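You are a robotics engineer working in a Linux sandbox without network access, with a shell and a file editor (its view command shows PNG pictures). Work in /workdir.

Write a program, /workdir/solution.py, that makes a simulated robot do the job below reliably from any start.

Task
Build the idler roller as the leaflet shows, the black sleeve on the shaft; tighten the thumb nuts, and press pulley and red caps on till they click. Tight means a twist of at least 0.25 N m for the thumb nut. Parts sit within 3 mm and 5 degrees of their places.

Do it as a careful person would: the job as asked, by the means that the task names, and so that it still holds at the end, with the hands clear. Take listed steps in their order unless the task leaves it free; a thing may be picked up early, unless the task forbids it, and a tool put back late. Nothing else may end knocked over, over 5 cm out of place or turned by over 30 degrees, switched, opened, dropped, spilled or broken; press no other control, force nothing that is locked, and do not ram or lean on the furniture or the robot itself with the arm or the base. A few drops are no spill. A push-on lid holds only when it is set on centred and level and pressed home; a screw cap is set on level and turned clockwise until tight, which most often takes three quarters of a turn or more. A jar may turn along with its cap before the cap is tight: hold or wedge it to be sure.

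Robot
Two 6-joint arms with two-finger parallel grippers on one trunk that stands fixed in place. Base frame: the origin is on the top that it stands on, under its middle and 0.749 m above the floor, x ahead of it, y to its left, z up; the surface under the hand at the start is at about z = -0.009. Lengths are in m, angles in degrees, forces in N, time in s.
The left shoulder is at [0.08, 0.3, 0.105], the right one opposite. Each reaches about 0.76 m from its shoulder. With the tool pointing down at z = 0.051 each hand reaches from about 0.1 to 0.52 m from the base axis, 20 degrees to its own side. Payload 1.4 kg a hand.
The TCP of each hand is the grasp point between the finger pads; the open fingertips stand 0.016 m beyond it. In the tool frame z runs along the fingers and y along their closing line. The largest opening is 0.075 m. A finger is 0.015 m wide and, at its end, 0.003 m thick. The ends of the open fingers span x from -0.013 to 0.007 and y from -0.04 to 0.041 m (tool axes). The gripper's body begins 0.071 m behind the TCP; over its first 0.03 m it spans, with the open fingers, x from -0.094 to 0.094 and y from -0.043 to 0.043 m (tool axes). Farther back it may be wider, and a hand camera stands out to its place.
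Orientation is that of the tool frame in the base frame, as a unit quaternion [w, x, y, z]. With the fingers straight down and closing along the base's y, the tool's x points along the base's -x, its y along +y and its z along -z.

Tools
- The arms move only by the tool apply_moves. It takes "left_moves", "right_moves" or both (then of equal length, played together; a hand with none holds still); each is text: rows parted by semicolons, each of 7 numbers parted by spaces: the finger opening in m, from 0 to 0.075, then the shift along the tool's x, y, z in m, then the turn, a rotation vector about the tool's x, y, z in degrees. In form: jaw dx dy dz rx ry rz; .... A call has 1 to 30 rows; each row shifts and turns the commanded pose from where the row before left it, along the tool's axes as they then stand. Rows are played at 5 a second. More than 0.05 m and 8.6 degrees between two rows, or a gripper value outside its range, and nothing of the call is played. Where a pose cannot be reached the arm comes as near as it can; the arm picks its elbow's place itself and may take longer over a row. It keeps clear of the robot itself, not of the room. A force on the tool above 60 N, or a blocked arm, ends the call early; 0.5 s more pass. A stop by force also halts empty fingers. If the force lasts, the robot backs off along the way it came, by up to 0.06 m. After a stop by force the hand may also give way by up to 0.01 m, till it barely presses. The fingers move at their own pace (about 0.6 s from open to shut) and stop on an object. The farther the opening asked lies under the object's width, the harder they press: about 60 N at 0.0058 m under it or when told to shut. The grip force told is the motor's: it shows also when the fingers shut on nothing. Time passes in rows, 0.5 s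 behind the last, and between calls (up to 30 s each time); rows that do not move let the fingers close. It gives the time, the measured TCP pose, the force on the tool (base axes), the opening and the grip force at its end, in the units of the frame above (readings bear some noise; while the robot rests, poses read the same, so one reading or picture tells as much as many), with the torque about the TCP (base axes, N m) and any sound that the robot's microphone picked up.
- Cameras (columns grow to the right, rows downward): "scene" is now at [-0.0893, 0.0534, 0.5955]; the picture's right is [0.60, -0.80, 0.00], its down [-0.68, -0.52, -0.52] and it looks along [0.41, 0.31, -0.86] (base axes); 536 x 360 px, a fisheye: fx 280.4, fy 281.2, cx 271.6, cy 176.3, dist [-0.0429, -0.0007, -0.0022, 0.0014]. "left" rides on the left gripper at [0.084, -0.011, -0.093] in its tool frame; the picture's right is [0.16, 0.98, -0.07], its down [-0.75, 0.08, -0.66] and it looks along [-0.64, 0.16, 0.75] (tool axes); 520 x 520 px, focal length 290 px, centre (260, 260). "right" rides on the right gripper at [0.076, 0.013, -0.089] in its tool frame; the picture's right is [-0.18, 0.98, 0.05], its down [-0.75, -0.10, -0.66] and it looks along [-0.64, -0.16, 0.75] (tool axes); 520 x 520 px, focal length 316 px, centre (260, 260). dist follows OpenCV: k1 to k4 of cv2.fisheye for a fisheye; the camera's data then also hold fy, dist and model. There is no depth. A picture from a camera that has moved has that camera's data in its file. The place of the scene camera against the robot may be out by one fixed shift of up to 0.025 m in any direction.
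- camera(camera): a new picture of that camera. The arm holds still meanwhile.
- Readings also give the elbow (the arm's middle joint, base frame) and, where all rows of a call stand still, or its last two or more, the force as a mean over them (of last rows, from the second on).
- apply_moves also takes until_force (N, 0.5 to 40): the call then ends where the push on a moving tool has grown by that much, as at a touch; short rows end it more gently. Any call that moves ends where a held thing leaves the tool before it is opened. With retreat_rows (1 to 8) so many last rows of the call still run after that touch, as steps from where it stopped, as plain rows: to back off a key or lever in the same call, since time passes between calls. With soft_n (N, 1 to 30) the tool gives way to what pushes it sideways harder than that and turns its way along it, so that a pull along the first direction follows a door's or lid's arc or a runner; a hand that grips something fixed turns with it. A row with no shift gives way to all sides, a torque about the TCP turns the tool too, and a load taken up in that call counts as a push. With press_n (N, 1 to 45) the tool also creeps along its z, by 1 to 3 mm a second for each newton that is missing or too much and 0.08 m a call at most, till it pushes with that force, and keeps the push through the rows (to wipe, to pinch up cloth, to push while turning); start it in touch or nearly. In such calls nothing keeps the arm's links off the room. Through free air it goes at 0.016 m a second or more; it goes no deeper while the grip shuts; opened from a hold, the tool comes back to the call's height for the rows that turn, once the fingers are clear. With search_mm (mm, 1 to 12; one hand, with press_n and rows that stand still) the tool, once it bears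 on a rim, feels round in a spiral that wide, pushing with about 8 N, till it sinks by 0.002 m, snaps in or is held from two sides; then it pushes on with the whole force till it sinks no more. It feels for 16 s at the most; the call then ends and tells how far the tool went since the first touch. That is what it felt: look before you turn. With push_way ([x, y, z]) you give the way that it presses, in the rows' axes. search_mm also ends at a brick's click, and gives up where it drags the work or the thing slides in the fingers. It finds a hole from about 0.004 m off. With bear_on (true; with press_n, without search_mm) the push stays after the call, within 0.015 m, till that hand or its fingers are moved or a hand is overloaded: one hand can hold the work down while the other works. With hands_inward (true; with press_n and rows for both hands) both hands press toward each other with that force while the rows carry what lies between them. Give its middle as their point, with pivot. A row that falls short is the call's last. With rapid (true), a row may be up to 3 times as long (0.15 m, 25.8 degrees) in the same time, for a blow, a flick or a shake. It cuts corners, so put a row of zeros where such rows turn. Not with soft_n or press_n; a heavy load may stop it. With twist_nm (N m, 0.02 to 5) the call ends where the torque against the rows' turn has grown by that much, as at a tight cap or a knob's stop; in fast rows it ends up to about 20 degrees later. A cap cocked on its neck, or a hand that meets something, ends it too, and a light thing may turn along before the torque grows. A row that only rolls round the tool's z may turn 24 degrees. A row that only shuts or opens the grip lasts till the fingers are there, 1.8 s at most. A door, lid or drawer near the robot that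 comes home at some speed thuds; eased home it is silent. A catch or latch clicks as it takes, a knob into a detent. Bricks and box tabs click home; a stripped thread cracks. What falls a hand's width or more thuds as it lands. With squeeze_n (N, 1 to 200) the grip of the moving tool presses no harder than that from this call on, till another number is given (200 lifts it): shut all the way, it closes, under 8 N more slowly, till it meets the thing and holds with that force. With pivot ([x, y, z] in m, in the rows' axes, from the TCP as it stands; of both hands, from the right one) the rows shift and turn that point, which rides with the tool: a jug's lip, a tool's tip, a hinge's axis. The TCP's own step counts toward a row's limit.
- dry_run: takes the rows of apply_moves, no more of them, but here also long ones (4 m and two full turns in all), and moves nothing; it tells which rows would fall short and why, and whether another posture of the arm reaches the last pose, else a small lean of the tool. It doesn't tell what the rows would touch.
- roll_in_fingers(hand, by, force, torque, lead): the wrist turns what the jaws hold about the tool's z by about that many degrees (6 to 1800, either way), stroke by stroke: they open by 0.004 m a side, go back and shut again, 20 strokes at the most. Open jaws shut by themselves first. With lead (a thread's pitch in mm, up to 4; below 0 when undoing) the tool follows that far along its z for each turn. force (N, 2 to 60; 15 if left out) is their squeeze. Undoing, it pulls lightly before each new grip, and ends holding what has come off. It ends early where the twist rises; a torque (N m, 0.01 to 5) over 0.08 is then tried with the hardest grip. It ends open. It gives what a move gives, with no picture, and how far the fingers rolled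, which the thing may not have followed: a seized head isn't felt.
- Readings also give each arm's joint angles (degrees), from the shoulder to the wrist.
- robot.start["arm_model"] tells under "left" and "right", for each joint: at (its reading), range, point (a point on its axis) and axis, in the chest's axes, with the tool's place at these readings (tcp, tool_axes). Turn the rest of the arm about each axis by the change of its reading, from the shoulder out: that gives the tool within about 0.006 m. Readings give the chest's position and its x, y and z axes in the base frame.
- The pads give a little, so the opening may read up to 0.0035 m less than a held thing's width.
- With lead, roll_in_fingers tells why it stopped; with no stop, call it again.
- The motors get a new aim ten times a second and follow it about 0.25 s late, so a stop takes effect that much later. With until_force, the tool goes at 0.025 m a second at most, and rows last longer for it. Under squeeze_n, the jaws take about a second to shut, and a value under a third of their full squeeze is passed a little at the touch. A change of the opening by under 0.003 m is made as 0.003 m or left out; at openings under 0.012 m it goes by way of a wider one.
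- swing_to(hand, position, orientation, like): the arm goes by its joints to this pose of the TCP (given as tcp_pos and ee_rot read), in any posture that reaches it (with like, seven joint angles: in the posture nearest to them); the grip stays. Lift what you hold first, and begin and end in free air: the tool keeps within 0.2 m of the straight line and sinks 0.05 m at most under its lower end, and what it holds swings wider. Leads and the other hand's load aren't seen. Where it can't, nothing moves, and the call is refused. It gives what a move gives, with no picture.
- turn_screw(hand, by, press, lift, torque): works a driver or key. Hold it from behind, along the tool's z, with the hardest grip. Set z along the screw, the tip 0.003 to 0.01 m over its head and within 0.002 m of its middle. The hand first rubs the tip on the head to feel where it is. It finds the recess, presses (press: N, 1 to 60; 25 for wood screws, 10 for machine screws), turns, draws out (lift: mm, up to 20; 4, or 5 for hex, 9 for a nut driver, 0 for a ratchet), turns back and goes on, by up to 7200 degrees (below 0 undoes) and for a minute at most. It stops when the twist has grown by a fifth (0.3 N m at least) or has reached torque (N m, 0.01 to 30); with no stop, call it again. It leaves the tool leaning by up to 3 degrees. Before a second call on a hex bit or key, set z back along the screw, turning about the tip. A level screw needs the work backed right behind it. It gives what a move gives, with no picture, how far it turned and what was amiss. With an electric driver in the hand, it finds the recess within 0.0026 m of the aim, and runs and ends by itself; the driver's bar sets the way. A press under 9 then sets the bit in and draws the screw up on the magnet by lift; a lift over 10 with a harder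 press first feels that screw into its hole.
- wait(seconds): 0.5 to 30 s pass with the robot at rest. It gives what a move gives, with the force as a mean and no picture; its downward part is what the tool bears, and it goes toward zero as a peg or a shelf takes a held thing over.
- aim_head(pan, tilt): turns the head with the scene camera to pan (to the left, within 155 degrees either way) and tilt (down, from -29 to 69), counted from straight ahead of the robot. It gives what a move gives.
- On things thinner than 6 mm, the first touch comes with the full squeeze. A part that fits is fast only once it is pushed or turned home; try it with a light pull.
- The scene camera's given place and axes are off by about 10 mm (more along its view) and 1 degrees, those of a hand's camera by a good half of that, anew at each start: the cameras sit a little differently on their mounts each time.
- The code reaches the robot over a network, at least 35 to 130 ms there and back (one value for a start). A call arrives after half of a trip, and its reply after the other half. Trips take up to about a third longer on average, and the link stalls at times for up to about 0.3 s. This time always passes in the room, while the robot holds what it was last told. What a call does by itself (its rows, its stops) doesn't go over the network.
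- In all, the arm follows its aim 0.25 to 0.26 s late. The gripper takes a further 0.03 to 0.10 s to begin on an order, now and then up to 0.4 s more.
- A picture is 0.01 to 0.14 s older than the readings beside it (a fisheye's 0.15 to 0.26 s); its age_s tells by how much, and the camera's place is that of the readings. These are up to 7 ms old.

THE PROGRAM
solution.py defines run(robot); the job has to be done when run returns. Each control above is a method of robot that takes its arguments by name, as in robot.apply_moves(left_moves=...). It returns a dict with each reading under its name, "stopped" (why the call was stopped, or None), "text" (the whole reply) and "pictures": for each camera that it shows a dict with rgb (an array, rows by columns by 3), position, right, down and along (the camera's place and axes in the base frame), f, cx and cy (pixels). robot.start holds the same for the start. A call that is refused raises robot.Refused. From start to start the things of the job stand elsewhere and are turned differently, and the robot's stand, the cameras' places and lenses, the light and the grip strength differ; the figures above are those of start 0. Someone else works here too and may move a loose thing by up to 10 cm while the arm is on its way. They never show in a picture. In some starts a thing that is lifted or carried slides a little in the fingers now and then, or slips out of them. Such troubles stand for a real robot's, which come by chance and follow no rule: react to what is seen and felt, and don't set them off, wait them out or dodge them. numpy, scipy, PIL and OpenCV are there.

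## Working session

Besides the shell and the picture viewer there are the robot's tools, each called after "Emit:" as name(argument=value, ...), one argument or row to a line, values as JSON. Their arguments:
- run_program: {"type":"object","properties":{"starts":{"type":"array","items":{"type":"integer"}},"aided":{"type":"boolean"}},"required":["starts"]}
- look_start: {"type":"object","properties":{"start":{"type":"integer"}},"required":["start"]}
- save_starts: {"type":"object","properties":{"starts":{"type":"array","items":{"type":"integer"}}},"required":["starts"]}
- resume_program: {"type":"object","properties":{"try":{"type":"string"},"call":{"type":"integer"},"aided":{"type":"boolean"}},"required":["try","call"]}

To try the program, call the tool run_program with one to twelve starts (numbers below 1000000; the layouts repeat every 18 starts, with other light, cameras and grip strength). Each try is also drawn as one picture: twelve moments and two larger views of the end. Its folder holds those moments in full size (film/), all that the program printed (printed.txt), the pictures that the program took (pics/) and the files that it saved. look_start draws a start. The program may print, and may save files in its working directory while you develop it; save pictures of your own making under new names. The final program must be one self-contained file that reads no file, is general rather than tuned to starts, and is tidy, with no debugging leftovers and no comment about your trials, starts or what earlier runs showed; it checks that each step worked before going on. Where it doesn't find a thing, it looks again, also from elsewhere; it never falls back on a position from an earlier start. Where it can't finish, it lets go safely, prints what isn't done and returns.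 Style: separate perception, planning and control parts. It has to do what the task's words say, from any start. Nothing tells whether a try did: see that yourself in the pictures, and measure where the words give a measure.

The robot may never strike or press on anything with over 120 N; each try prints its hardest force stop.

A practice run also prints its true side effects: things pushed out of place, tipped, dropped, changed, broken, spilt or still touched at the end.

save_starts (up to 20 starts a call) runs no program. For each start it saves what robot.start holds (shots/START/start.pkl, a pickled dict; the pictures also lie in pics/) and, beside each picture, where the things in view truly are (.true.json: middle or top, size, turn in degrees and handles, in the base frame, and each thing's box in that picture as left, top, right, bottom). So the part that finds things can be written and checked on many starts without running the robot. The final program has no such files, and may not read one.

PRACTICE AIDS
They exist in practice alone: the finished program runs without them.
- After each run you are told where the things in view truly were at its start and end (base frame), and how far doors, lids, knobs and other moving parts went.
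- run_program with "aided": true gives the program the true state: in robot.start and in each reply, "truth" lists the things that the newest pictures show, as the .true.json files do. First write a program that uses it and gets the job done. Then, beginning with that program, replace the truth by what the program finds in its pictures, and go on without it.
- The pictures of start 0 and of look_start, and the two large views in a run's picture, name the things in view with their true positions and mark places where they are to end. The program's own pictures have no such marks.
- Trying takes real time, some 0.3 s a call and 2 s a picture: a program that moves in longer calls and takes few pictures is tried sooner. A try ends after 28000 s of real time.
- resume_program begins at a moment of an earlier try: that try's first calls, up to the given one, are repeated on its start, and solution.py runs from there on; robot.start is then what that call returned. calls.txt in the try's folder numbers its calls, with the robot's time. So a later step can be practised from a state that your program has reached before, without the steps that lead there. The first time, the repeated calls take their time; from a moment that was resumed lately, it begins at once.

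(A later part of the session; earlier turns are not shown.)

```bash
cd /workdir && cat src/j_*.py
```

```text
# ======================================================================================
# The job: the steps of the leaflet
# ======================================================================================

ENDS = {"right": 1, "left": -1}
HOLLOW_UP, HOLLOW_DOWN = np.array([-Y, -Z, X]).T, np.array([Y, Z, X]).T
SHAFT_BACK, SHAFT_FORWARD, MOUTH_X = -20.0, 5.5, 77.0   # along the bed
SHELLS_END = PEDESTAL_X + SHELL_HALF
SHAFT_LIFT = 10.0                                       # degrees, for the sleeve to pass over the shell
NUT_TRAVEL, PITCH, NUT_OPENING = 8.5, 0.95, 38.0
TIGHT = 0.32                                            # N m, with a margin for the wrist's friction
RED_CAP_Z = 54.3
ATTEMPTS = 8


class Job(Hands):
    """Builds the roller step by step. A step that fails is begun again from how things are then."""

    def __init__(self, robot):
        super().__init__(robot)
        self.clicks_before = {}     # thing to be pressed on -> clicks heard before it was set on

    def steps(self):
        yield "finding the bed and the parts", self.prepare
        for name, end in ENDS.items():
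            yield f"the {name} lower shell", functools.partial(self.lay_lower_shell, end)
        yield "the shaft", self.lay_shaft
        yield "the sleeve", self.slide_on_sleeve
        yield "setting on the pulley", self.set_on_pulley
        yield "pressing the pulley home", self.press_pulley
        for name, end in ENDS.items():
            yield f"the {name} upper shell", functools.partial(self.lay_upper_shell, end)
        for name, end in ENDS.items():
            yield f"the {name} bearing cap", functools.partial(self.set_on_cap, end)
        for (name, end), (row, across) in itertools.product(ENDS.items(), (("far", 1), ("near", -1))):
            yield f"the {row} {name} thumb nut", functools.partial(self.screw_on_nut, end, across)
        for name, end in ENDS.items():
            yield f"setting on the {name} red cap", functools.partial(self.set_on_red_cap, end)
            yield f"pressing the {name} red cap home", functools.partial(self.press_red_cap, end)

    def persist(self, name, step):
        """Whether a step gets done in a few attempts."""
        for attempt in range(ATTEMPTS):
            try:
                if attempt:
                    self.free_hands()
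                if attempt and step != self.prepare:
                    self.check_bed()
                step()
                self.planner.conclude(worked=True)
                return True
            except Trouble as trouble:
                print(f"Trouble with {name}: {trouble}.")
                self.planner.conclude(worked=False)
        return False

    def stand_clear(self):
        self.free_hands()
        for arm in self.arms.values():
            self.park(arm)

    def place(self, x, y, z, matrix=np.eye(3)):
        return pose(np.array([x, y, z]) * self.belief.scale, matrix)

    def on_axis(self, x, lift=0.0):
        """A place on the shaft's axis, with its right end lifted by some degrees."""
        place = self.place(x, 0, AXIS_Z - 0.3) @ ALONG_X
        return turned(place, Y * -lift, self.place(-SHELLS_END, 0, AXIS_Z)[:3, 3])

    def along(self, place):
        return place[0, 3] / self.belief.scale

    def sitting(self, kind, place):
        """The built-in thing of a kind at about this place, if there is one."""
        return next((thing for thing in self.belief.all(kind) if thing.place is not None and gap(thing.place, place)[0] < 25), None)

    def leave(self, arm, thing, place, **limits):
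        self.release(arm)
        self.lift(arm, 35)
        self.confirm(arm, thing, place, **limits)

    def lay_lower_shell(self, end):
        seat = self.place(end * PEDESTAL_X, 0, AXIS_Z, HOLLOW_UP)
        arm, shell, (*_, seat) = self.fetch(SHELL, way_in(seat, Z * 30))
        self.hover(arm, shell, shifted(seat, Z * 7), 5, (1.3, 1.5, 0.6, 2, 2, 2))
        if not self.lower(arm, arm.held[shell].pose, seat, 2.5, self.to_and_fro()):
            raise Trouble("the shell does not go into its seat")
        self.leave(arm, shell, seat, most_tilt=15)

    def to_and_fro(self):
        return [self.bed.pose[:3, 0] * offset for offset in (1, -1, 1.5, -1.5, 2, -2, 2.5, -2.5, 3, -3)]

    def lay_shaft(self):
        arm, shaft, (*_, seat) = self.fetch(SHAFT, way_in(self.on_axis(SHAFT_BACK), Z * 45))
        self.hover(arm, shaft, shifted(seat, Z * 4), 8, (1, 1, 1.5, 1, 1, 10))
        arm.glide(self.bed.pose @ shifted(seat, Z * 2) @ inv(arm.held[shaft].pose), 5)
        self.lower(arm, arm.held[shaft].pose, seat, 3, [])
        self.leave(arm, shaft, seat, most_shift=6, most_tilt=7)

    def camera_outward(self, tools):
        """Rates hand poses by whether the camera looks over the held part at the bed."""
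        return np.where(tools[:, :3, 0] @ self.bed.pose[:3, 0] > 0, 0, np.inf)

    def behind_head(self, shaft, force, others=()):
        """Puts the left fingertips behind the shaft's head; returns their pose in the tool frame."""
        return self.touch(self.arms["left"], shaft, Z * -SHAFT_HALF * self.belief.scale, self.bed.pose[:3, 0], force,
                          opening=0, doubt=(0.1, 0.1, 7), short=8, others=others, final=self.on_axis(SHAFT_FORWARD))

    def advance_shaft(self, shaft, tips):
        """Pushes the shaft forward with the left fingertips."""
        left = self.arms["left"]
        start, goal = self.along(self.place_of(left, tips)), SHAFT_FORWARD - SHAFT_HALF
        for x in np.linspace(start, goal, 2 + int(abs(goal - start) / 7))[1:]:
            left.settle(self.bed.pose @ self.place(x, 0, AXIS_Z), (1, 2, 2, 4, 4, 4), tips, tries=3)
        self.belief.mount(shaft, self.on_axis(SHAFT_FORWARD))

    def thread(self, kind, half, later, wish):
        """Holds a part's bore before the end of the shaft, and pushes the shaft into it from behind.

        Returns the part, its pose in the right tool, the later places and the left fingertips' pose in their tool.
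        """
        left, right, shaft = self.arms["left"], self.arms["right"], self.belief.all(SHAFT)[0]
        outside = self.on_axis(SHAFT_FORWARD + SHAFT_HALF + half + 5)
        places = [shifted(self.on_axis(MOUTH_X + half), Z * 45), shifted(outside, Z * 35), outside, self.on_axis(MOUTH_X + half)]
        _, thing, (_, over, outside, ready, *later) = self.fetch(kind, places + later, ("right",), wish)
        mouth = pose(Z * -half * self.belief.scale * np.sign(ready[0, 2]))
        self.belief.mount(shaft, self.on_axis(self.along(shaft.place)))
        for place in (over, shifted(outside, Z * 3)):
            self.see(right, self.bed, thing)
            right.glide(self.bed.pose @ place @ inv(right.held[thing].pose))
        room = X * (SHAFT_FORWARD - SHAFT_BACK)     # which the left hand gives before the right one comes near
        others = [self.belief.joints("right", self.bed.pose @ shifted(place, room) @ inv(right.held[thing].pose)) for place in later]
        tips = self.behind_head(shaft, LIGHT_PUSH, others)
        jutting = max(0, self.along(shaft.place) + SHAFT_HALF + 5 - MOUTH_X)
        right.glide(self.bed.pose @ shifted(ready, X * (jutting + 2)) @ inv(right.held[thing].pose), 5)
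        self.align(right, thing, shifted(ready, X * jutting), (0.6, 0.6, 1.5, 2, 2, 8), mouth)
        self.advance_shaft(shaft, tips)
        carried, way = right.held[thing].pose, self.bed.pose[:3, 0]
        for short in np.arange(0, jutting - 2, 6)[::-1]:
            if not right.settle(self.bed.pose @ shifted(ready, X * short) @ mouth, (1, 1, 2.5, 3, 3, 10), carried @ mouth, tries=3):
                break

        def entered():
            return self.along(self.place_of(left, tips)) + 2 * SHAFT_HALF - self.along(self.place_of(right, carried @ mouth)) > 6

        pushes = [Push(right, carried @ mouth, -way), Push(left, tips, way)]
        if not self.link.wriggle(pushes, 4, spiral(way), entered):
            self.link.relax(left, right)
            right.glide(shifted(right.tool, way * 15), 4)
            raise Trouble(f"the {kind.name} does not go onto the shaft")
        self.link.relax(left, right)
        right.held = {}
        self.belief.mount(thing, self.place_of(right, carried))
        return thing, carried, later, tips

    def slide_on_sleeve(self):
        """Threads the sleeve on, lifts the shaft's end by it and slides it over the right shell to the middle."""
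        left, right = self.arms["left"], self.arms["right"]
        start = MOUTH_X + SLEEVE_HALF - 2
        later = [self.on_axis(start, SHAFT_LIFT), self.on_axis(PEDESTAL_X, SHAFT_LIFT), self.on_axis(0, SHAFT_LIFT), self.on_axis(0)]

        def wish(tools):
            return self.camera_outward(tools) + 40 * np.maximum(tools[:, :3, 2] @ self.bed.pose[:3, 0] + 0.35, 0)**2

        sleeve, carried, (*_, seat), tips = self.thread(SLEEVE, SLEEVE_HALF, later, wish)
        spin = inv(self.on_axis(0)) @ seat

        def go(x, lift):
            tool = self.bed.pose @ self.on_axis(x, lift) @ spin @ inv(carried)
            right.nudge(self.belief.joints("right", tool) - right.joints, free=lift == SHAFT_LIFT)

        right.set_jaws(0, squeeze_n=8)
        go(start, 0)
        right.bias = right.bias + right.lead_for(Z * 1.5)
        for lift in np.linspace(0, SHAFT_LIFT, 5)[1:]:
            go(start, lift)
        for x in np.linspace(start, 22, 11)[1:]:
            go(x, SHAFT_LIFT)
        left.glide(shifted(left.tool, self.bed.pose[:3, 0] * (SHAFT_BACK + 3 - SHAFT_FORWARD)))
        for x, lift in ((14, SHAFT_LIFT), (6, SHAFT_LIFT), (-1, SHAFT_LIFT), (-1, 6), (-1, 3.5)):
            go(x, lift)
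        right.bias = np.zeros(6)
        self.lower(right, carried, seat, 3, self.to_and_fro())
        self.belief.mount(self.belief.all(SHAFT)[0], self.on_axis(SHAFT_BACK))
        left.glide(shifted(left.tool, Z * 10 - self.bed.pose[:3, 0] * 15))
        self.leave(right, sleeve, seat, most_shift=3.5, most_tilt=3)

    def set_on_pulley(self):
        left, right, clicks = self.arms["left"], self.arms["right"], self.link.clicks
        pulley, carried, (seat,), tips = self.thread(PULLEY, PULLEY_HALF, [self.on_axis(MOUTH_X + PULLEY_HALF)], self.camera_outward)
        self.clicks_before[pulley], way = clicks, self.bed.pose[:3, 0]
        pushes = [Push(right, carried, -way), Push(left, tips, way)]
        short = self.place_of(right, carried)[0, 3] - seat[0, 3]
        self.link.ramp({right: pushes[0].aim(6, shift=-way * short), left: pushes[1].aim(6)}, rows=8)
        self.link.relax(left, right)
        self.leave(right, pulley, seat, most_shift=6, most_tilt=8)

    def press_pulley(self):
        """Presses the pulley on with the right fingertips, against the left ones behind the shaft's head."""
        left, right, way = self.arms["left"], self.arms["right"], self.bed.pose[:3, 0]
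        shaft, pulley = self.belief.all(SHAFT)[0], self.belief.all(PULLEY)[0]
        self.belief.mount(pulley, self.on_axis(self.along(pulley.place)))
        left_tips = self.behind_head(shaft, HARDEST_PUSH)
        self.advance_shaft(shaft, left_tips)
        right_tips = self.touch(right, pulley, (0, 2, PULLEY_HALF * self.belief.scale), -way, HARDEST_PUSH,
                                opening=20, doubt=(0.1, 0.1, 4))
        if self.link.clicks == self.clicks_before[pulley]:
            self.link.press(25, Push(right, right_tips, -way), Push(left, left_tips, way))
        right.glide(shifted(right.tool, way * 15 + Z * 10))
        left.glide(shifted(left.tool, -way * 15 + Z * 10))
        for arm in (left, right):
            self.lift(arm, 40)
        if self.link.clicks == self.clicks_before[pulley]:
            raise Trouble("the pulley did not click")
        self.belief.mount(pulley, self.on_axis(SHAFT_HALF))

    def lay_upper_shell(self, end):
        def crosswise(tools):
            return np.where(abs(tools[:, :3, 1] @ self.bed.pose[:3, 0]) < 0.5, 0, np.inf)

        seat = self.place(end * PEDESTAL_X, 0, AXIS_Z, HOLLOW_DOWN)
        arm, shell, (*_, seat) = self.fetch(SHELL, way_in(seat, Z * 35), wish=crosswise)
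        for offset in (0.8, 2.2, -0.4, -1.6):
            self.hover(arm, shell, shifted(seat, X * offset + Z * 5), 5, (1, 1.5, 0.5, 1.5, 2, 2))
            if self.lower(arm, arm.held[shell].pose, shifted(seat, Z), 1.5, []):
                break
            arm.sink(-7)
        else:
            raise Trouble("the shell does not go down on the shaft")
        arm.settle(self.bed.pose @ shifted(seat, Z * 1.5), (2, 2, 0.7, 3, 3, 4), arm.held[shell].pose, tries=3)
        self.leave(arm, shell, seat)

    def set_on_cap(self, end):
        seat = self.place(end * PEDESTAL_X, 0, AXIS_Z)
        studs = (STUD_TOP - AXIS_Z) * self.belief.scale
        arm, cap, (*_, seat) = self.fetch(CAP, way_in(seat, Z * 45))
        self.hover(arm, cap, shifted(seat, Z * (studs - 1)), 5, (0.5, 0.5, 2.5, 2, 2, 0.8))
        carried = arm.held[cap].pose
        if not self.lower(arm, carried, shifted(seat, Z * (studs - 6)), 3, spiral(Z)):
            raise Trouble("the cap does not go onto the studs")
        arm.glide(self.bed.pose @ shifted(seat, Z * 5) @ inv(carried), 4)
        if not self.lower(arm, carried, seat, 2, self.to_and_fro()):
            raise Trouble("the cap does not go down on the shell")
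        self.leave(arm, cap, seat)

    def best_stroke(self, seat, nut):
        """The arm, the grasp and the row of turns that suit a nut at this seat: a long stroke, and upright."""
        frames, options = way_in(self.bed.pose @ seat, Z * 15), []
        for tilt, arm in itertools.product((0, 10, -10, 20, -20, 30, -30), self.nearest_arms(frames[0][:3, 3])):
            grasp = NUT.grasps[TILTS.index(tilt)]
            turns = self.planner.stroke(arm.side, frames, grasp, NUT_OPENING, [nut])
            options.append((min(len(turns), 26) * (1 - abs(tilt) / 100 - 0.2 * bool(tilt)), arm, grasp, turns))
        return max(options, key=lambda option: option[0])[1:]

    def screw_on_nut(self, end, across):
        """Sets a nut on its stud and turns it down, stroke by stroke, till it is tight."""
        def as_for_turning(tools):
            return np.where(tools[:, 2, :3] @ grasp[2, :3] > 0.992, 0, np.inf)

        seat = self.place(end * PEDESTAL_X, across * STUD_Y, AXIS_Z + EAR)
        start = shifted(seat, Z * NUT_TRAVEL * self.belief.scale)
        nut, carried = self.sitting(NUT, seat), None
        arm, grasp, turns = self.best_stroke(seat, nut)
        if len(turns) < 4:
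            raise Trouble("no hand can turn a nut there")
        if nut:
            self.travel(arm, self.bed.pose @ shifted(start, Z * 25) @ turns[len(turns) // 2] @ grasp, NUT_OPENING)
            self.measure(arm, nut, (0.2, 0.2, 3), 0.3)
            arm.glide(self.bed.pose @ start @ turns[len(turns) // 2] @ grasp)
        else:
            _, nut, (*_, start) = self.fetch(NUT, way_in(start, Z * 25), (arm.side,), as_for_turning)
            self.hover(arm, nut, shifted(start, Z * 4), 4, (0.5, 0.5, 2, 1.5, 1.5, 30))
            if not self.lower(arm, arm.held[nut].pose, start, 1.5, spiral(Z)):
                raise Trouble("the nut does not go onto its stud")
            carried = arm.held.pop(nut).pose
            self.belief.mount(nut, start)

        def spun(some_turns, rise, hold):
            frame = self.bed.pose @ shifted(seat, Z * (nut.place[2, 3] - seat[2, 3] + rise))
            return [self.belief.joints(arm.side, frame @ each @ hold) for each in some_turns]

        def reached():
            return int(np.argmin([gap(arm.tool, self.bed.pose @ seat @ each @ grasp)[1] for each in turns]))

        stiff = 0
        for _ in range(int(np.ceil((NUT_TRAVEL + 4) / PITCH * 45 / (len(turns) - 1)))):
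            if carried is not None:
                near_seat = stiff > 0 or nut.place[2, 3] - seat[2, 3] < 2
                twist = self.twist(arm, spun(turns[reached():], -2, inv(carried)), near_seat)
                stiff = 0 if twist < TIGHT / 2 else stiff + (twist > TIGHT)
                self.link.relax(arm)
                arm.set_jaws(NUT_OPENING)
            if stiff >= 2:
                break
            if stiff:
                arm.renew_aim()
            arm.follow(spun(turns[reached()::-1], 2, grasp))
            self.belief.mount(nut, shifted(seat, Z * (nut.place[2, 3] - seat[2, 3])) @ turns[0])
            if not (self.measure(arm, nut, (0.2, 0.2, 1), 0.3) or self.measure(arm, nut, (0.4, 0.4, 3), 1, leniency=EXPECTED)):
                raise Trouble("the nut is not seen on its stud")
            arm.settle(nut.pose @ grasp, (1.2, 1.5, 1.5, 2, 2, 10))
            carried = self.grip(arm, nut, grasp, NUT.widths[0])
        arm.set_jaws(NUT_OPENING)
        self.lift(arm, 30)
        if nut.place[2, 3] - seat[2, 3] > 2:
            raise Trouble("the nut does not run down to the cap")
        if stiff < 2:
            raise Trouble("the nut does not get tight")
        self.belief.mount(nut, seat)

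    def twist(self, arm, path, near_seat):
        """Turns the hand along a path, or till the nut is tight; returns the greatest twist felt.

        Near the seat it does so a little at a time, and bears down so that the bed stays put.
        """
        aims, rows = np.array(arm.aims_along(path)) + arm.lead_for(-Z * 10 * near_seat), 3 if near_seat else 15
        greatest = 0
        for first in range(0, len(path), rows):
            arm.play(aims[first:first + rows], path[first:first + rows], rest=0)
            greatest = max(greatest, arm.moment[2])
            if greatest > TIGHT:
                break
        return greatest

    def set_on_red_cap(self, end):
        seat = self.place(end * PEDESTAL_X, 0, RED_CAP_Z)
        cap = self.sitting(CAP, seat)
        arm, red_cap, (*_, seat) = self.fetch(RED_CAP, way_in(seat, Z * 30))
        self.clicks_before[red_cap] = self.link.clicks
        self.measure(arm, cap, (0.5, 0.5, 0.1), (0.1, 0.1, 1))
        seat = shifted(seat, (cap.place[:3, 3] - seat[:3, 3]) * [1, 1, 0])
        self.hover(arm, red_cap, shifted(seat, Z * 5.5), 4, (0.5, 0.5, 2, 2, 2, 30))
        if not self.lower(arm, arm.held[red_cap].pose, seat, 2.5, spiral(Z)):
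            raise Trouble("the red cap does not go onto its nipple")
        self.link.press(7, Push(arm, arm.held[red_cap].pose, -Z))
        self.leave(arm, red_cap, shifted(seat, Z), most_shift=3, most_tilt=12)

    def press_red_cap(self, end):
        red_cap = self.sitting(RED_CAP, self.place(end * PEDESTAL_X, 0, RED_CAP_Z))
        if self.link.clicks == self.clicks_before[red_cap]:
            arm = self.nearest_arms(red_cap.middle)[0]
            self.park(self.arms[OPPOSITE[arm.side]])
            tips = self.touch(arm, red_cap, Z * RED_HEIGHT * self.belief.scale, -Z, HARDEST_PUSH, opening=6, doubt=0.5)
            self.link.press(9, Push(arm, tips, -Z))
            self.lift(arm, 30)
        if self.link.clicks == self.clicks_before[red_cap]:
            raise Trouble("the red cap did not click")


def run(robot):
    job = Job(robot)
    to_do = list(job.steps())
    while to_do and job.persist(*to_do[0]):
        to_do.pop(0)
    job.persist("standing clear", job.stand_clear)
    print("Not done: " + ", ".join(name for name, _ in to_do) + "." if to_do else "The idler roller is built.")
```

```bash
cd /workdir && cat src/d_*.py
```

```text
# ======================================================================================
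# Perception: pictures and the fitting of shapes to their edges
# ======================================================================================

# Bounds of log(red / green) and log(blue / green) in a white-balanced picture.
COLOURS = {
    "green": (-9, -0.18, -0.6, 0.04),
    "blue": (-9, -0.12, 0.18, 9),
    "red": (0.5, 9, -1.4, 0.7),
    "bronze": (0.15, 0.8, -9, -0.22),
    "yellow": (0.05, 0.55, -9, -0.35),
    "grey": (-0.2, 0.3, -0.35, 0.2),
}
LIKELY, FAINT, EXPECTED = 0.85, 0.78, 0.6   # share of the usual support that will do for a thing, by how surely it is there


def camera_frame(data):
    u, _, v = np.linalg.svd(np.array([data["right"], data["down"], data["along"]]).T)
    return pose(np.array(data["position"]) * 1000, u @ v)


class Picture:
    """A pinhole picture, its camera's pose, and the (shape, pose) pairs that block its view."""

    def __init__(self, rgb, focal, centre, camera, white=(1, 1, 1), blockers=()):
        self.rgb, self.focal, self.centre = rgb, focal, np.array(centre) - 0.5
        self.camera, self.white, self.blockers = camera, np.float32(white), list(blockers)
        self.size = np.array(rgb.shape[1::-1])
        channels = cv2.cvtColor(rgb, cv2.COLOR_RGB2YCrCb) * np.float32([1, 1.5, 1.5])
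        self.features = cv2.GaussianBlur(channels, (0, 0), 0.6)
        self.cache = {}

    @property
    def eye(self):
        return self.camera[:3, 3]

    def project(self, points):
        local = (points - self.eye) @ self.camera[:3, :3]
        return local[..., :2] / np.maximum(local[..., 2:], 1e-3) * self.focal + self.centre

    def on_level(self, pixels, height):
        """Where the pixels' rays meet a level plane; far away for rays that miss it."""
        flat = (np.asarray(pixels, float) - self.centre) / self.focal
        rays = flat @ self.camera[:3, :2].T + self.camera[:3, 2]
        return self.eye + rays * (height - self.eye[2]) / np.minimum(rays[..., 2:], -1e-3)

    def frames(self, points, margin=4):
        pixels = self.project(points)
        return np.all((pixels > margin) & (pixels < self.size - 1 - margin), -1)

    def shows(self, points, blockers=()):
        shown = self.frames(points)
        for shape, frame in [*self.blockers, *blockers]:
            local = inv(frame)
            shown[shown] = ~shape.hides(apply(local, self.eye), apply(local, points[shown]), -0.8)
        return shown

    def sample(self, image, points):
        x, y = np.clip(np.round(self.project(points)), 0, self.size - 1).astype(int).T
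        return image[y, x]

    def colour(self, name):
        if name not in self.cache:
            light = np.log(cv2.GaussianBlur(self.rgb / self.white, (0, 0), 1.0) + 4)
            red, blue = light[..., 0] - light[..., 1], light[..., 2] - light[..., 1]
            a, b, c, d = COLOURS[name]
            self.cache[name] = np.float32((red > a) & (red < b) & (blue > c) & (blue < d))
        return self.cache[name]

    def directions(self, shrink):
        """Edge directions as vectors of the doubled angle, in the shrunk picture."""
        if shrink not in self.cache:
            small = cv2.GaussianBlur(shrunk(self.features, shrink), (0, 0), 0.8)
            gx, gy = (cv2.Sobel(small, cv2.CV_32F, k, 1 - k) / 8 for k in (1, 0))
            xx, yy, xy = (gx * gx).sum(2), (gy * gy).sum(2), (gx * gy).sum(2)
            around = cv2.GaussianBlur(xx + yy, (0, 0), 2.0)
            self.cache[shrink] = np.dstack([xx - yy, 2 * xy]) / (xx + yy + 5 + 0.2 * around)[..., None]
        return self.cache[shrink]

    def agreement(self, pixels, normals, shrink):
        """For each row of pixels, how well the edges there run across the normals."""
        grid = np.float32((pixels + 0.5) / shrink - 0.5)
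        seen = cv2.remap(self.directions(shrink), grid, None, cv2.INTER_LINEAR)
        return np.sum(seen * doubled(normals), 2).mean(1)

    def edges_across(self, pixels, normals, reach):
        """Offsets and strengths of the edges found along each normal."""
        steps = np.arange(-reach - 1.5, reach + 1.6, 0.5)
        profile = 0
        for aside in (-1.5, 0, 1.5):
            starts = pixels + aside * normals[:, ::-1] * [-1, 1]
            grid = np.float32(starts[:, None] + steps[:, None] * normals[:, None])
            profile = profile + cv2.remap(self.features, grid, None, cv2.INTER_CUBIC,
                                          borderMode=cv2.BORDER_REPLICATE) / 3
        slope = norm(profile[:, 2:] - profile[:, :-2])
        a, b, c = slope[:, :-2], slope[:, 1:-1], slope[:, 2:]
        peak = (b > a) & (b >= c)
        return steps[2:-2] + 0.25 * peak * (a - c) / np.minimum(a - 2 * b + c, -1e-6), b * peak

    def contour(self, shape, frame, blockers=()):
        """Indices of the shape's contour points that show, and their share of all."""
        index = shape.contour(apply(inv(frame), self.eye))
        shown = index[self.shows(apply(frame, shape.points[index]), blockers)]
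        return shown, shape.lengths[shown].sum() / max(shape.lengths[index].sum(), 1e-9)

    def trace(self, shape, index, frame):
        """Base-frame places, pixels and picture normals of contour points."""
        points = apply(frame, shape.points[index])
        pixels = self.project(points)
        along = unit(self.project(points + 0.1 * shape.tangents[index] @ frame[:3, :3].T) - pixels)
        return points, pixels, along[:, ::-1] * [1, -1]

    def sensitivity(self, points, normals):
        """Pixels along each normal for a millimetre of each point's shift."""
        local = (points - self.eye) @ self.camera[:3, :3]
        depth = -np.sum(normals * local[:, :2], 1) / local[:, 2]
        return np.c_[normals, depth] * self.focal / local[:, 2:] @ self.camera[:3, :3].T


def shrunk(image, shrink):
    return cv2.resize(image, None, fx=1 / shrink, fy=1 / shrink, interpolation=cv2.INTER_AREA)


def doubled(normals):
    a, b = np.moveaxis(normals, -1, 0)
    return np.float32(np.stack([a * a - b * b, 2 * a * b], -1))


def spread(shift, tilt, axes=np.eye(3)):
    """Covariance of a pose from its deviations along and about the given axes."""
    sigmas = np.r_[np.broadcast_to(shift, 3), np.broadcast_to(tilt, 3)]
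    both = np.kron(np.eye(2), axes[:3, :3])
    return both @ np.diag(sigmas**2.0) @ both.T


def difference(a, b):
    return np.r_[a[:3, 3] - b[:3, 3], rotvec(a @ inv(b))]


def moved(frame, change):
    return shifted(turned(frame, change[3:]), change[:3])


def lever(frame, about):
    """How a pose changes with another one to which it is fixed."""
    result = np.eye(6)
    result[:3, 3:] = np.radians(np.cross(np.eye(3), frame[:3, 3] - about[:3, 3])).T
    return result


@dataclass
class Fit:
    pose: np.ndarray
    covariance: np.ndarray
    support: float = 0.0    # share of the visible contour that lies on edges
    shown: float = 0.0      # share of the contour that is visible


def match_edges(offsets, strengths, width):
    """Each point's mean offset to the edges near it, and how sure that is."""
    weights = (strengths**2 / (strengths**2 + 16) * np.sqrt(np.minimum(strengths, 40) / 10)
               * np.exp(-0.5 * (offsets / width)**2))
    total = weights.sum(1)
    return (weights * offsets).sum(1) / (total + 1e-9), total / (total + 0.08)


def refine(picture, shape, start, prior, covariance, blockers=(), widths=(3, 2, 1.3, 0.9, 0.7)):
    """The pose near start at which the shape's contour lies on the picture's edges."""
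    frame, stiffness = start, np.linalg.inv(covariance)
    for stage, width in enumerate(widths):
        if stage % 2 == 0:
            index, shown = picture.contour(shape, frame, blockers)
        if len(index) < 10:
            return Fit(prior, covariance)
        _, origins, across = picture.trace(shape, index, frame)
        offsets, strengths = picture.edges_across(origins, across, np.ceil(2.5 * width + 1))
        for _ in range(4):
            points, pixels, normals = picture.trace(shape, index, frame)
            gone = np.sum((pixels - origins) * across, 1)
            misses, sure = match_edges(offsets - gone[:, None], strengths, width)
            slopes = picture.sensitivity(points, normals)
            slopes = np.c_[slopes, np.radians(np.cross(points - frame[:3, 3], slopes))]
            if shape.round:
                slopes[:, 3:] -= np.outer(slopes[:, 3:] @ frame[:3, 2], frame[:3, 2])
            weighted = slopes.T * sure * shape.weights[index] / (2 * width)**2
            information = weighted @ slopes + stiffness
            frame = moved(frame, np.linalg.solve(
                information, weighted @ misses + stiffness @ difference(prior, frame)))
    seen = unit(cv2.remap(picture.directions(1), np.float32(pixels[None]), None, cv2.INTER_LINEAR)[0])
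    parallel = np.sum(seen * doubled(normals), 1) > 0.6
    support = np.average(sure * parallel, weights=shape.weights[index] + 1e-9)
    return Fit(frame, np.linalg.inv(information), support, shown)


def slide(picture, kind, frame, reach, shrink, index=None):
    """Best match within reach (shrunk pixels) of the pose: its score and its shift in pixels."""
    key = (shrink, kind.colour, reach)
    if key not in picture.cache:
        layers = [*np.moveaxis(picture.directions(shrink), 2, 0),
                  shrunk(picture.colour(kind.colour), shrink)]
        picture.cache[key] = [sliding_window_view(np.pad(layer, 2 * reach + 1), (2 * reach + 1,) * 2)
                              for layer in layers]
    cosines, sines, colour = picture.cache[key]

    def windows(layer, pixels):
        cells = np.round((pixels + 0.5) / shrink + reach + 0.5)
        x, y = np.clip(cells, 0, np.array(layer.shape[1::-1]) - 1).astype(int).T
        return layer[y, x].reshape(len(x), -1)

    if index is None:
        index = kind.shape.coarse_contour(apply(inv(frame), picture.eye))
    _, pixels, normals = picture.trace(kind.shape, index, frame)
    cosine, sine = doubled(normals).T
    scores = cosine @ windows(cosines, pixels) + sine @ windows(sines, pixels)
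    scores = scores / len(index) + 0.5 * windows(colour, picture.project(apply(frame, kind.core))).mean(0)
    row, column = divmod(scores.argmax(), 2 * reach + 1)
    return scores.max(), (np.array([column, row]) - reach) * shrink


def track(picture, kind, prior, covariance, reach, blockers=()):
    """Finds a thing again within about reach (mm) of where it is believed to be."""
    index, _ = picture.contour(kind.shape, prior, blockers)
    if len(index) < 10:
        return Fit(prior, covariance)
    size = apply(inv(picture.camera) @ prior, kind.shape.points[index].mean(0))[2] / picture.focal
    shrink = 1 if reach < 16 * size else 2
    _, shift = slide(picture, kind, prior, int(reach / size / shrink) + 1, shrink,
                     index[::len(index) // 250 + 1])
    start = shifted(prior, picture.camera[:3, :2] @ shift * size)
    return refine(picture, kind.shape, start, prior, covariance, blockers)


# ======================================================================================
# Perception: finding things in a picture
# ======================================================================================

def surroundings(picture, shape, frame, distance=4.0):
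    """Pixels on a ring a little outside the shape's outline."""
    hull = cv2.convexHull(np.float32(picture.project(apply(frame, shape.points[::3]))))[:, 0]
    ring = np.vstack([hull, hull[:1]])
    along = np.r_[0, np.cumsum(norm(np.diff(ring, axis=0)))]
    at = np.linspace(0, along[-1], 48, endpoint=False)
    ring = np.c_[np.interp(at, along, ring[:, 0]), np.interp(at, along, ring[:, 1])]
    normals = np.array([normal for _, _, normal, _ in polygon_sides(ring)])
    ring += normals * max(3.0, distance * picture.focal / norm(frame[:3, 3] - picture.eye))
    x, y = np.clip(np.round(ring), 0, picture.size - 1).astype(int).T
    return y, x


def looks_like(picture, kind, frame, blockers=()):
    """Whether the inside of the outline has the colour of that kind of part."""
    core = apply(frame, kind.core)
    core = core[picture.shows(core, blockers)]
    return len(core) < 3 or picture.sample(picture.colour(kind.colour), core).mean() > 0.4


def plausible(picture, kind, fit, blockers=(), leniency=1.0):
    return (fit.support > leniency * kind.support and fit.shown > (0.05 if kind in (BED, SHAFT) else 0.15)
            and (kind.colour == "grey" or leniency == EXPECTED or looks_like(picture, kind, fit.pose, blockers)))


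def knurled(picture, frame):
    """Whether the side of a nut's head shows its ridges."""
    facing = bearing(apply(inv(frame), picture.eye))
    side = np.array([heading(facing + aside) * 12.4 + Z * 15 for aside in np.arange(-52, 53, 7.5)])
    light = picture.sample(picture.features[..., 0], apply(frame, side * NUT.shape.scale))
    return np.median(abs(np.diff(light, 2))) > 0.06 * light.mean()


def stands_out(picture, kind, frame):
    """Whether the outline parts a thing from its surroundings, unlike a patch of something else."""
    ring, light = surroundings(picture, kind.shape, frame), picture.features[..., 0]
    if kind.colour != "grey":
        return picture.colour(kind.colour)[ring].mean() < 0.35
    if kind is NUT:
        face = frame @ pose(Z * NUT.shape.high[2] * (frame[2, 2] > 0))
        hole, rim = (np.median(picture.sample(light, apply(face, [heading(a) * radius for a in range(0, 360, 30)])))
                     for radius in (2, 5.3))
        return knurled(picture, frame) if abs(frame[2, 2]) < 0.7 else hole < 0.85 * max(rim, 0.7 * np.median(light[ring]))
    inside = picture.sample(picture.features, apply(frame, kind.core))
    outside = np.median(picture.features[ring], 0)
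    if kind is SLEEVE and np.percentile(inside[:, 0], 25) > 0.6 * np.percentile(light, 90):
        return False
    return np.median(norm((inside - outside) * [1, 2, 2])) > 0.25 * outside[0]


WIDE_SEARCH = (4, 3, 2, 1.3, 0.9, 0.7)


def detect(picture, kind, floor, rests, where=lambda point: True, blockers=(), height_doubt=5, least_support=None):
    """All things of a kind that lie on the floor height in one of the rests, best first."""
    shape, reach = kind.shape, 14

    def shrink_at(point):
        return max(1, round(2 * shape.radius * picture.focal / norm(point - picture.eye) / 60))

    def best_of(rest, yaws, point, shrink, cells):
        frames = [kind.lying(rest, yaw, np.r_[point[:2], floor]) for yaw in yaws]
        results = [slide(picture, kind, frame, cells, shrink) for frame in frames]
        best = int(np.argmax([score for score, _ in results]))
        score, shift = results[best]
        return score, yaws[best], picture.on_level(picture.project(point) + shift, point[2])

    def worth_trying(pixel, point, shrink):
        size = reach + 0.5 * shape.radius * picture.focal / norm(point - picture.eye) / shrink
        (x0, y0), (x1, y1) = np.maximum(pixel / shrink + [[-size], [size]], 0).astype(int)
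        edges = norm(picture.directions(shrink)[y0:y1, x0:x1]) > 0.4
        colour = picture.colour(kind.colour)[y0 * shrink:y1 * shrink, x0 * shrink:x1 * shrink]
        return edges.sum() > 25 and colour.sum() > (shape.radius * picture.focal / norm(point - picture.eye))**2 / 8

    found = []
    for rest in rests:
        height = apply(kind.lying(rest, 0, Z * floor), shape.middle)[2]
        step = 10 if shape.radius > 40 else 20
        upright = kind.round and abs(rot(rest)[2, 2]) > 0.9
        yaws = [0] if upright else range(0, 360 if kind in (SHAFT, NUT, RED_CAP) or rest[1] else 180, step)
        leads, row = [], 10
        while row < picture.size[1]:
            shrink = shrink_at(picture.on_level([picture.centre[0], row], height))
            pixels = np.array([(x, row) for x in range(10, picture.size[0], 2 * reach * shrink - 3)])
            points = picture.on_level(pixels, height)
            leads += [best_of(rest, yaws, point, shrink, reach)
                      for pixel, point, shown in zip(pixels, points, picture.shows(points))
                      if shown and where(point) and worth_trying(pixel, point, shrink)]
            row += 2 * reach * shrink - 3
        tried = []
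        for score, yaw, point in sorted(leads, key=lambda lead: -lead[0]):
            if score < 0.5 or len(tried) > kind.count + 3:
                break
            if any(norm(point - other) < 12 for other in tried):
                continue
            tried.append(point)
            for share in (1, 0.5, 0.25):
                near = [yaw + step * share * k + flip for k in (0, -1, 1)
                        for flip in ((0, 180) if kind is SHAFT else (0,))]
                shrink = max(1, round(shrink_at(point) * max(share, 0.5)))
                _, yaw, point = best_of(rest, near[:1] if upright else near, point, shrink, 7)
            start = kind.lying(rest, yaw, np.r_[point[:2], floor])
            doubt = spread((15, 15, height_doubt), (2, 2, 15))
            if kind is SHELL and start[2, 1] < -0.5:
                doubt = doubt + spread(0, (0, 0, 15), start)
            starts = [start, kind.reversed(start)] if kind is SHAFT else [start]
            fit = max((refine(picture, shape, each, each, doubt, blockers, WIDE_SEARCH) for each in starts),
                      key=lambda fit: fit.support)
            if (fit.support > (least_support or kind.support) and fit.shown > 0.75 and stands_out(picture, kind, fit.pose)
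                    and looks_like(picture, kind, fit.pose, blockers)):
                found.append(fit)
    kept = []
    for fit in sorted(found, key=lambda fit: -fit.support):
        if not any(overlap(kind, fit.pose, kind, other.pose) for other in kept):
            kept.append(fit)
    return kept


def reconcile(views, kind, guesses):
    """The fit that suits some views best, each a picture and its blockers; the thing lies about as guessed, or the other way round."""
    model = SHAFT_ENDS.resize(kind.shape.scale) if kind is SHAFT else kind

    def fitted(guess):
        fits = [Fit(guess, spread(5, 8))]
        for picture, blockers in views * 2:
            fits.append(track(picture, model, fits[-1].pose, fits[-1].covariance + spread(1.5, 1), 6, blockers))
        supports, shown = np.array([(fit.support, fit.shown) for fit in fits[-len(views):]]).T
        return Fit(fits[-1].pose, fits[-1].covariance, supports @ shown / max(shown.sum(), 0.5 * len(views)), shown.mean())

    guesses = guesses + [kind.reversed(guess) for guess in guesses if kind not in (SLEEVE, PULLEY)]
    best = max((fitted(guess @ pose(Z * slid)) for guess in guesses for slid in ((0, 8, -8) if kind is SHAFT else (0,))),
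               key=lambda fit: fit.support)
    middle = apply(best.pose, kind.shape.middle)
    leaning = max((fitted(turned(best.pose, heading(yaw) * 22, middle)) for yaw in range(0, 360, 45)), key=lambda fit: fit.support)
    return leaning if leaning.support > best.support + 0.04 else best


def overlap(kind, frame, other, other_frame, slack=3.0):
    """Whether two things would take up the same room."""
    core = apply(inv(other_frame) @ frame, kind.core)
    return np.mean(other.shape.distance(core) < slack) > 0.3


def find_tray(pictures, parts, table):
    """The pose and size of the tray round these points, by the straight edges of its rim."""
    middle = np.r_[parts[:, :2].mean(0), table]

    def best_rim(yaw):
        normal, along = heading(yaw), heading(yaw + 90)
        offsets = ((parts - middle) @ normal).max() + np.arange(8, 170, 1.5)
        starts = middle + offsets[:, None, None] * normal + np.arange(-100, 101, 10)[:, None] * along
        total, count = 0, 20
        for picture in pictures:
            inside = ((picture.eye - middle) @ normal < offsets)[:, None, None]
            for points in (starts + Z * TRAY_RIM - normal * np.where(inside, 0, 3),
                           starts + inside * (Z * TRAY_FLOOR - 3 * normal)):
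                pixels = picture.project(points)
                normals = unit(picture.project(points + along) - pixels)[..., ::-1] * [1, -1]
                total = total + picture.agreement(pixels, normals, 2) * points.shape[1]
                count = count + picture.frames(points).sum(1)
        scores = total / count
        return scores.max(), offsets[scores.argmax()]

    scores, offsets = np.array([best_rim(yaw) for yaw in range(360)]).T.reshape(2, 4, 90)
    yaw = scores.sum(0).argmax()
    ahead, left, behind, right = offsets[:, yaw]
    frame = pose(middle, rot(Z * yaw)) @ pose(((ahead - behind) / 2, (left - right) / 2, 0))
    return frame, (ahead + behind, left + right)


def fit_mount(side, shots):
    """The hand camera's pose in the tool frame, its colour cast and the fit's support, from views of the fingers.

    Each shot is a picture whose camera pose is the stated one in the tool frame, and the opening.
    """
    stated = shots[0][0].camera
    doubt = lever(np.eye(4), stated) @ spread((6, 3, 6), 0.4) @ lever(np.eye(4), stated).T

    def fitted(start, widths):
        fit, supports = Fit(np.eye(4), doubt), []
        for picture, opening in shots:
            fit = refine(picture, hand_shape(side, opening), start, fit.pose, fit.covariance, widths=widths)
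            start = fit.pose
            supports.append(fit.support)
        return np.mean(supports), fit.pose

    shifts = np.mgrid[-21:22:1.5, -21:22:1.5, -12:13:1.5].reshape(3, 29, -1)[[1, 2, 0]].transpose(1, 2, 0)
    scores = 0
    for picture, opening in shots:
        shape = hand_shape(side, opening)
        index = shape.contour(picture.eye)
        points, _, normals = picture.trace(shape, index[shape.weights[index] > 0.5][::4], np.eye(4))
        scores = scores + np.array([picture.agreement(picture.project(points + level[:, None]), normals, 4)
                                    for level in shifts])
    starts = [pose(shifts[level, scores[level].argmax()]) for level in np.argsort(-scores.max(1))[:7]]
    _, best = max((fitted(start, (3, 1.5, 1)) for start in starts), key=lambda each: each[0])
    support, hand = fitted(best, (1.5, 0.9))
    white = np.mean([picture.sample(picture.rgb, apply(hand, list(itertools.product(
        range(-18, 3, 2), (opening / 2 + 1, -opening / 2 - 1), range(-35, -12, 2))))) for picture, opening in shots], (0, 1))
    return inv(hand) @ stated, np.float32(white / white[1]), support


def head_picture(data):
    """The fisheye's picture as a pinhole camera that looks straight down would take it."""
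    fisheye = camera_frame(data)
    camera = pose(fisheye[:3, 3], np.array([-Y, -X, -Z]).T)
    focal, centre, size = 260.0, (560.5, 700.5), (1120, 700)
    pixels = np.dstack(np.meshgrid(np.arange(size[0]), np.arange(size[1]))) + 0.5
    rays = np.dstack([(pixels - centre) / focal, np.ones(size[::-1])]) @ camera[:3, :3].T @ fisheye[:3, :3]
    theta = np.arctan2(norm(rays[..., :2]), rays[..., 2])
    radius = theta * np.polyval([*data["dist"][::-1], 1], theta**2)
    source = unit(rays[..., :2]) * radius[..., None] * [data["f"], data["fy"]] + [data["cx"], data["cy"]]
    rgb = cv2.remap(data["rgb"], np.float32(source - 0.5), None, cv2.INTER_CUBIC)
    picture = Picture(rgb, focal, centre, camera)
    bench = np.array([(x, y, 0.0) for x in range(60, 420, 10) for y in range(-450, 451, 10)])
    colours = picture.sample(cv2.blur(rgb, (3, 3)), bench) + 1.0
    colours = colours[colours[:, 1] > np.median(colours[:, 1])]
    # The bench may be greenish itself, so a little more green than it has must count.
    picture.white = np.float32(np.median(colours / colours[:, 1:2], 0) * [1.1, 1, 1.02])
    return picture


def find_leaflet(picture, bed):
    """The pose of the card that stands behind the bed, by the outline of its face."""
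    half, depth, height = LEAFLET_SIZE
    corners = np.array([(-half, -depth, 0), (half, -depth, 0), (half, 0, height), (-half, 0, height)])
    sides = np.roll(corners, -1, 0) - corners
    points = np.vstack([corners + share * sides for share in np.linspace(0.03, 0.97, 16)])
    tangents = np.tile(unit(sides), (16, 1))
    places = apply(bed, list(itertools.product(range(-220, 221, 7), range(170, 420, 6), [0])))
    best = (-1, None)
    for yaw in np.arange(-40, 41, 2.0):
        axes = rot(Z * yaw) @ bed[:3, :3]
        pixels, ahead = (picture.project(places[:, None] + p @ axes.T) for p in (points, points + tangents))
        scores = picture.agreement(pixels, unit(ahead - pixels)[..., ::-1] * [1, -1], 3)
        best = max(best, (scores.max(), pose(places[scores.argmax()], axes)), key=lambda b: b[0])
    return best
```

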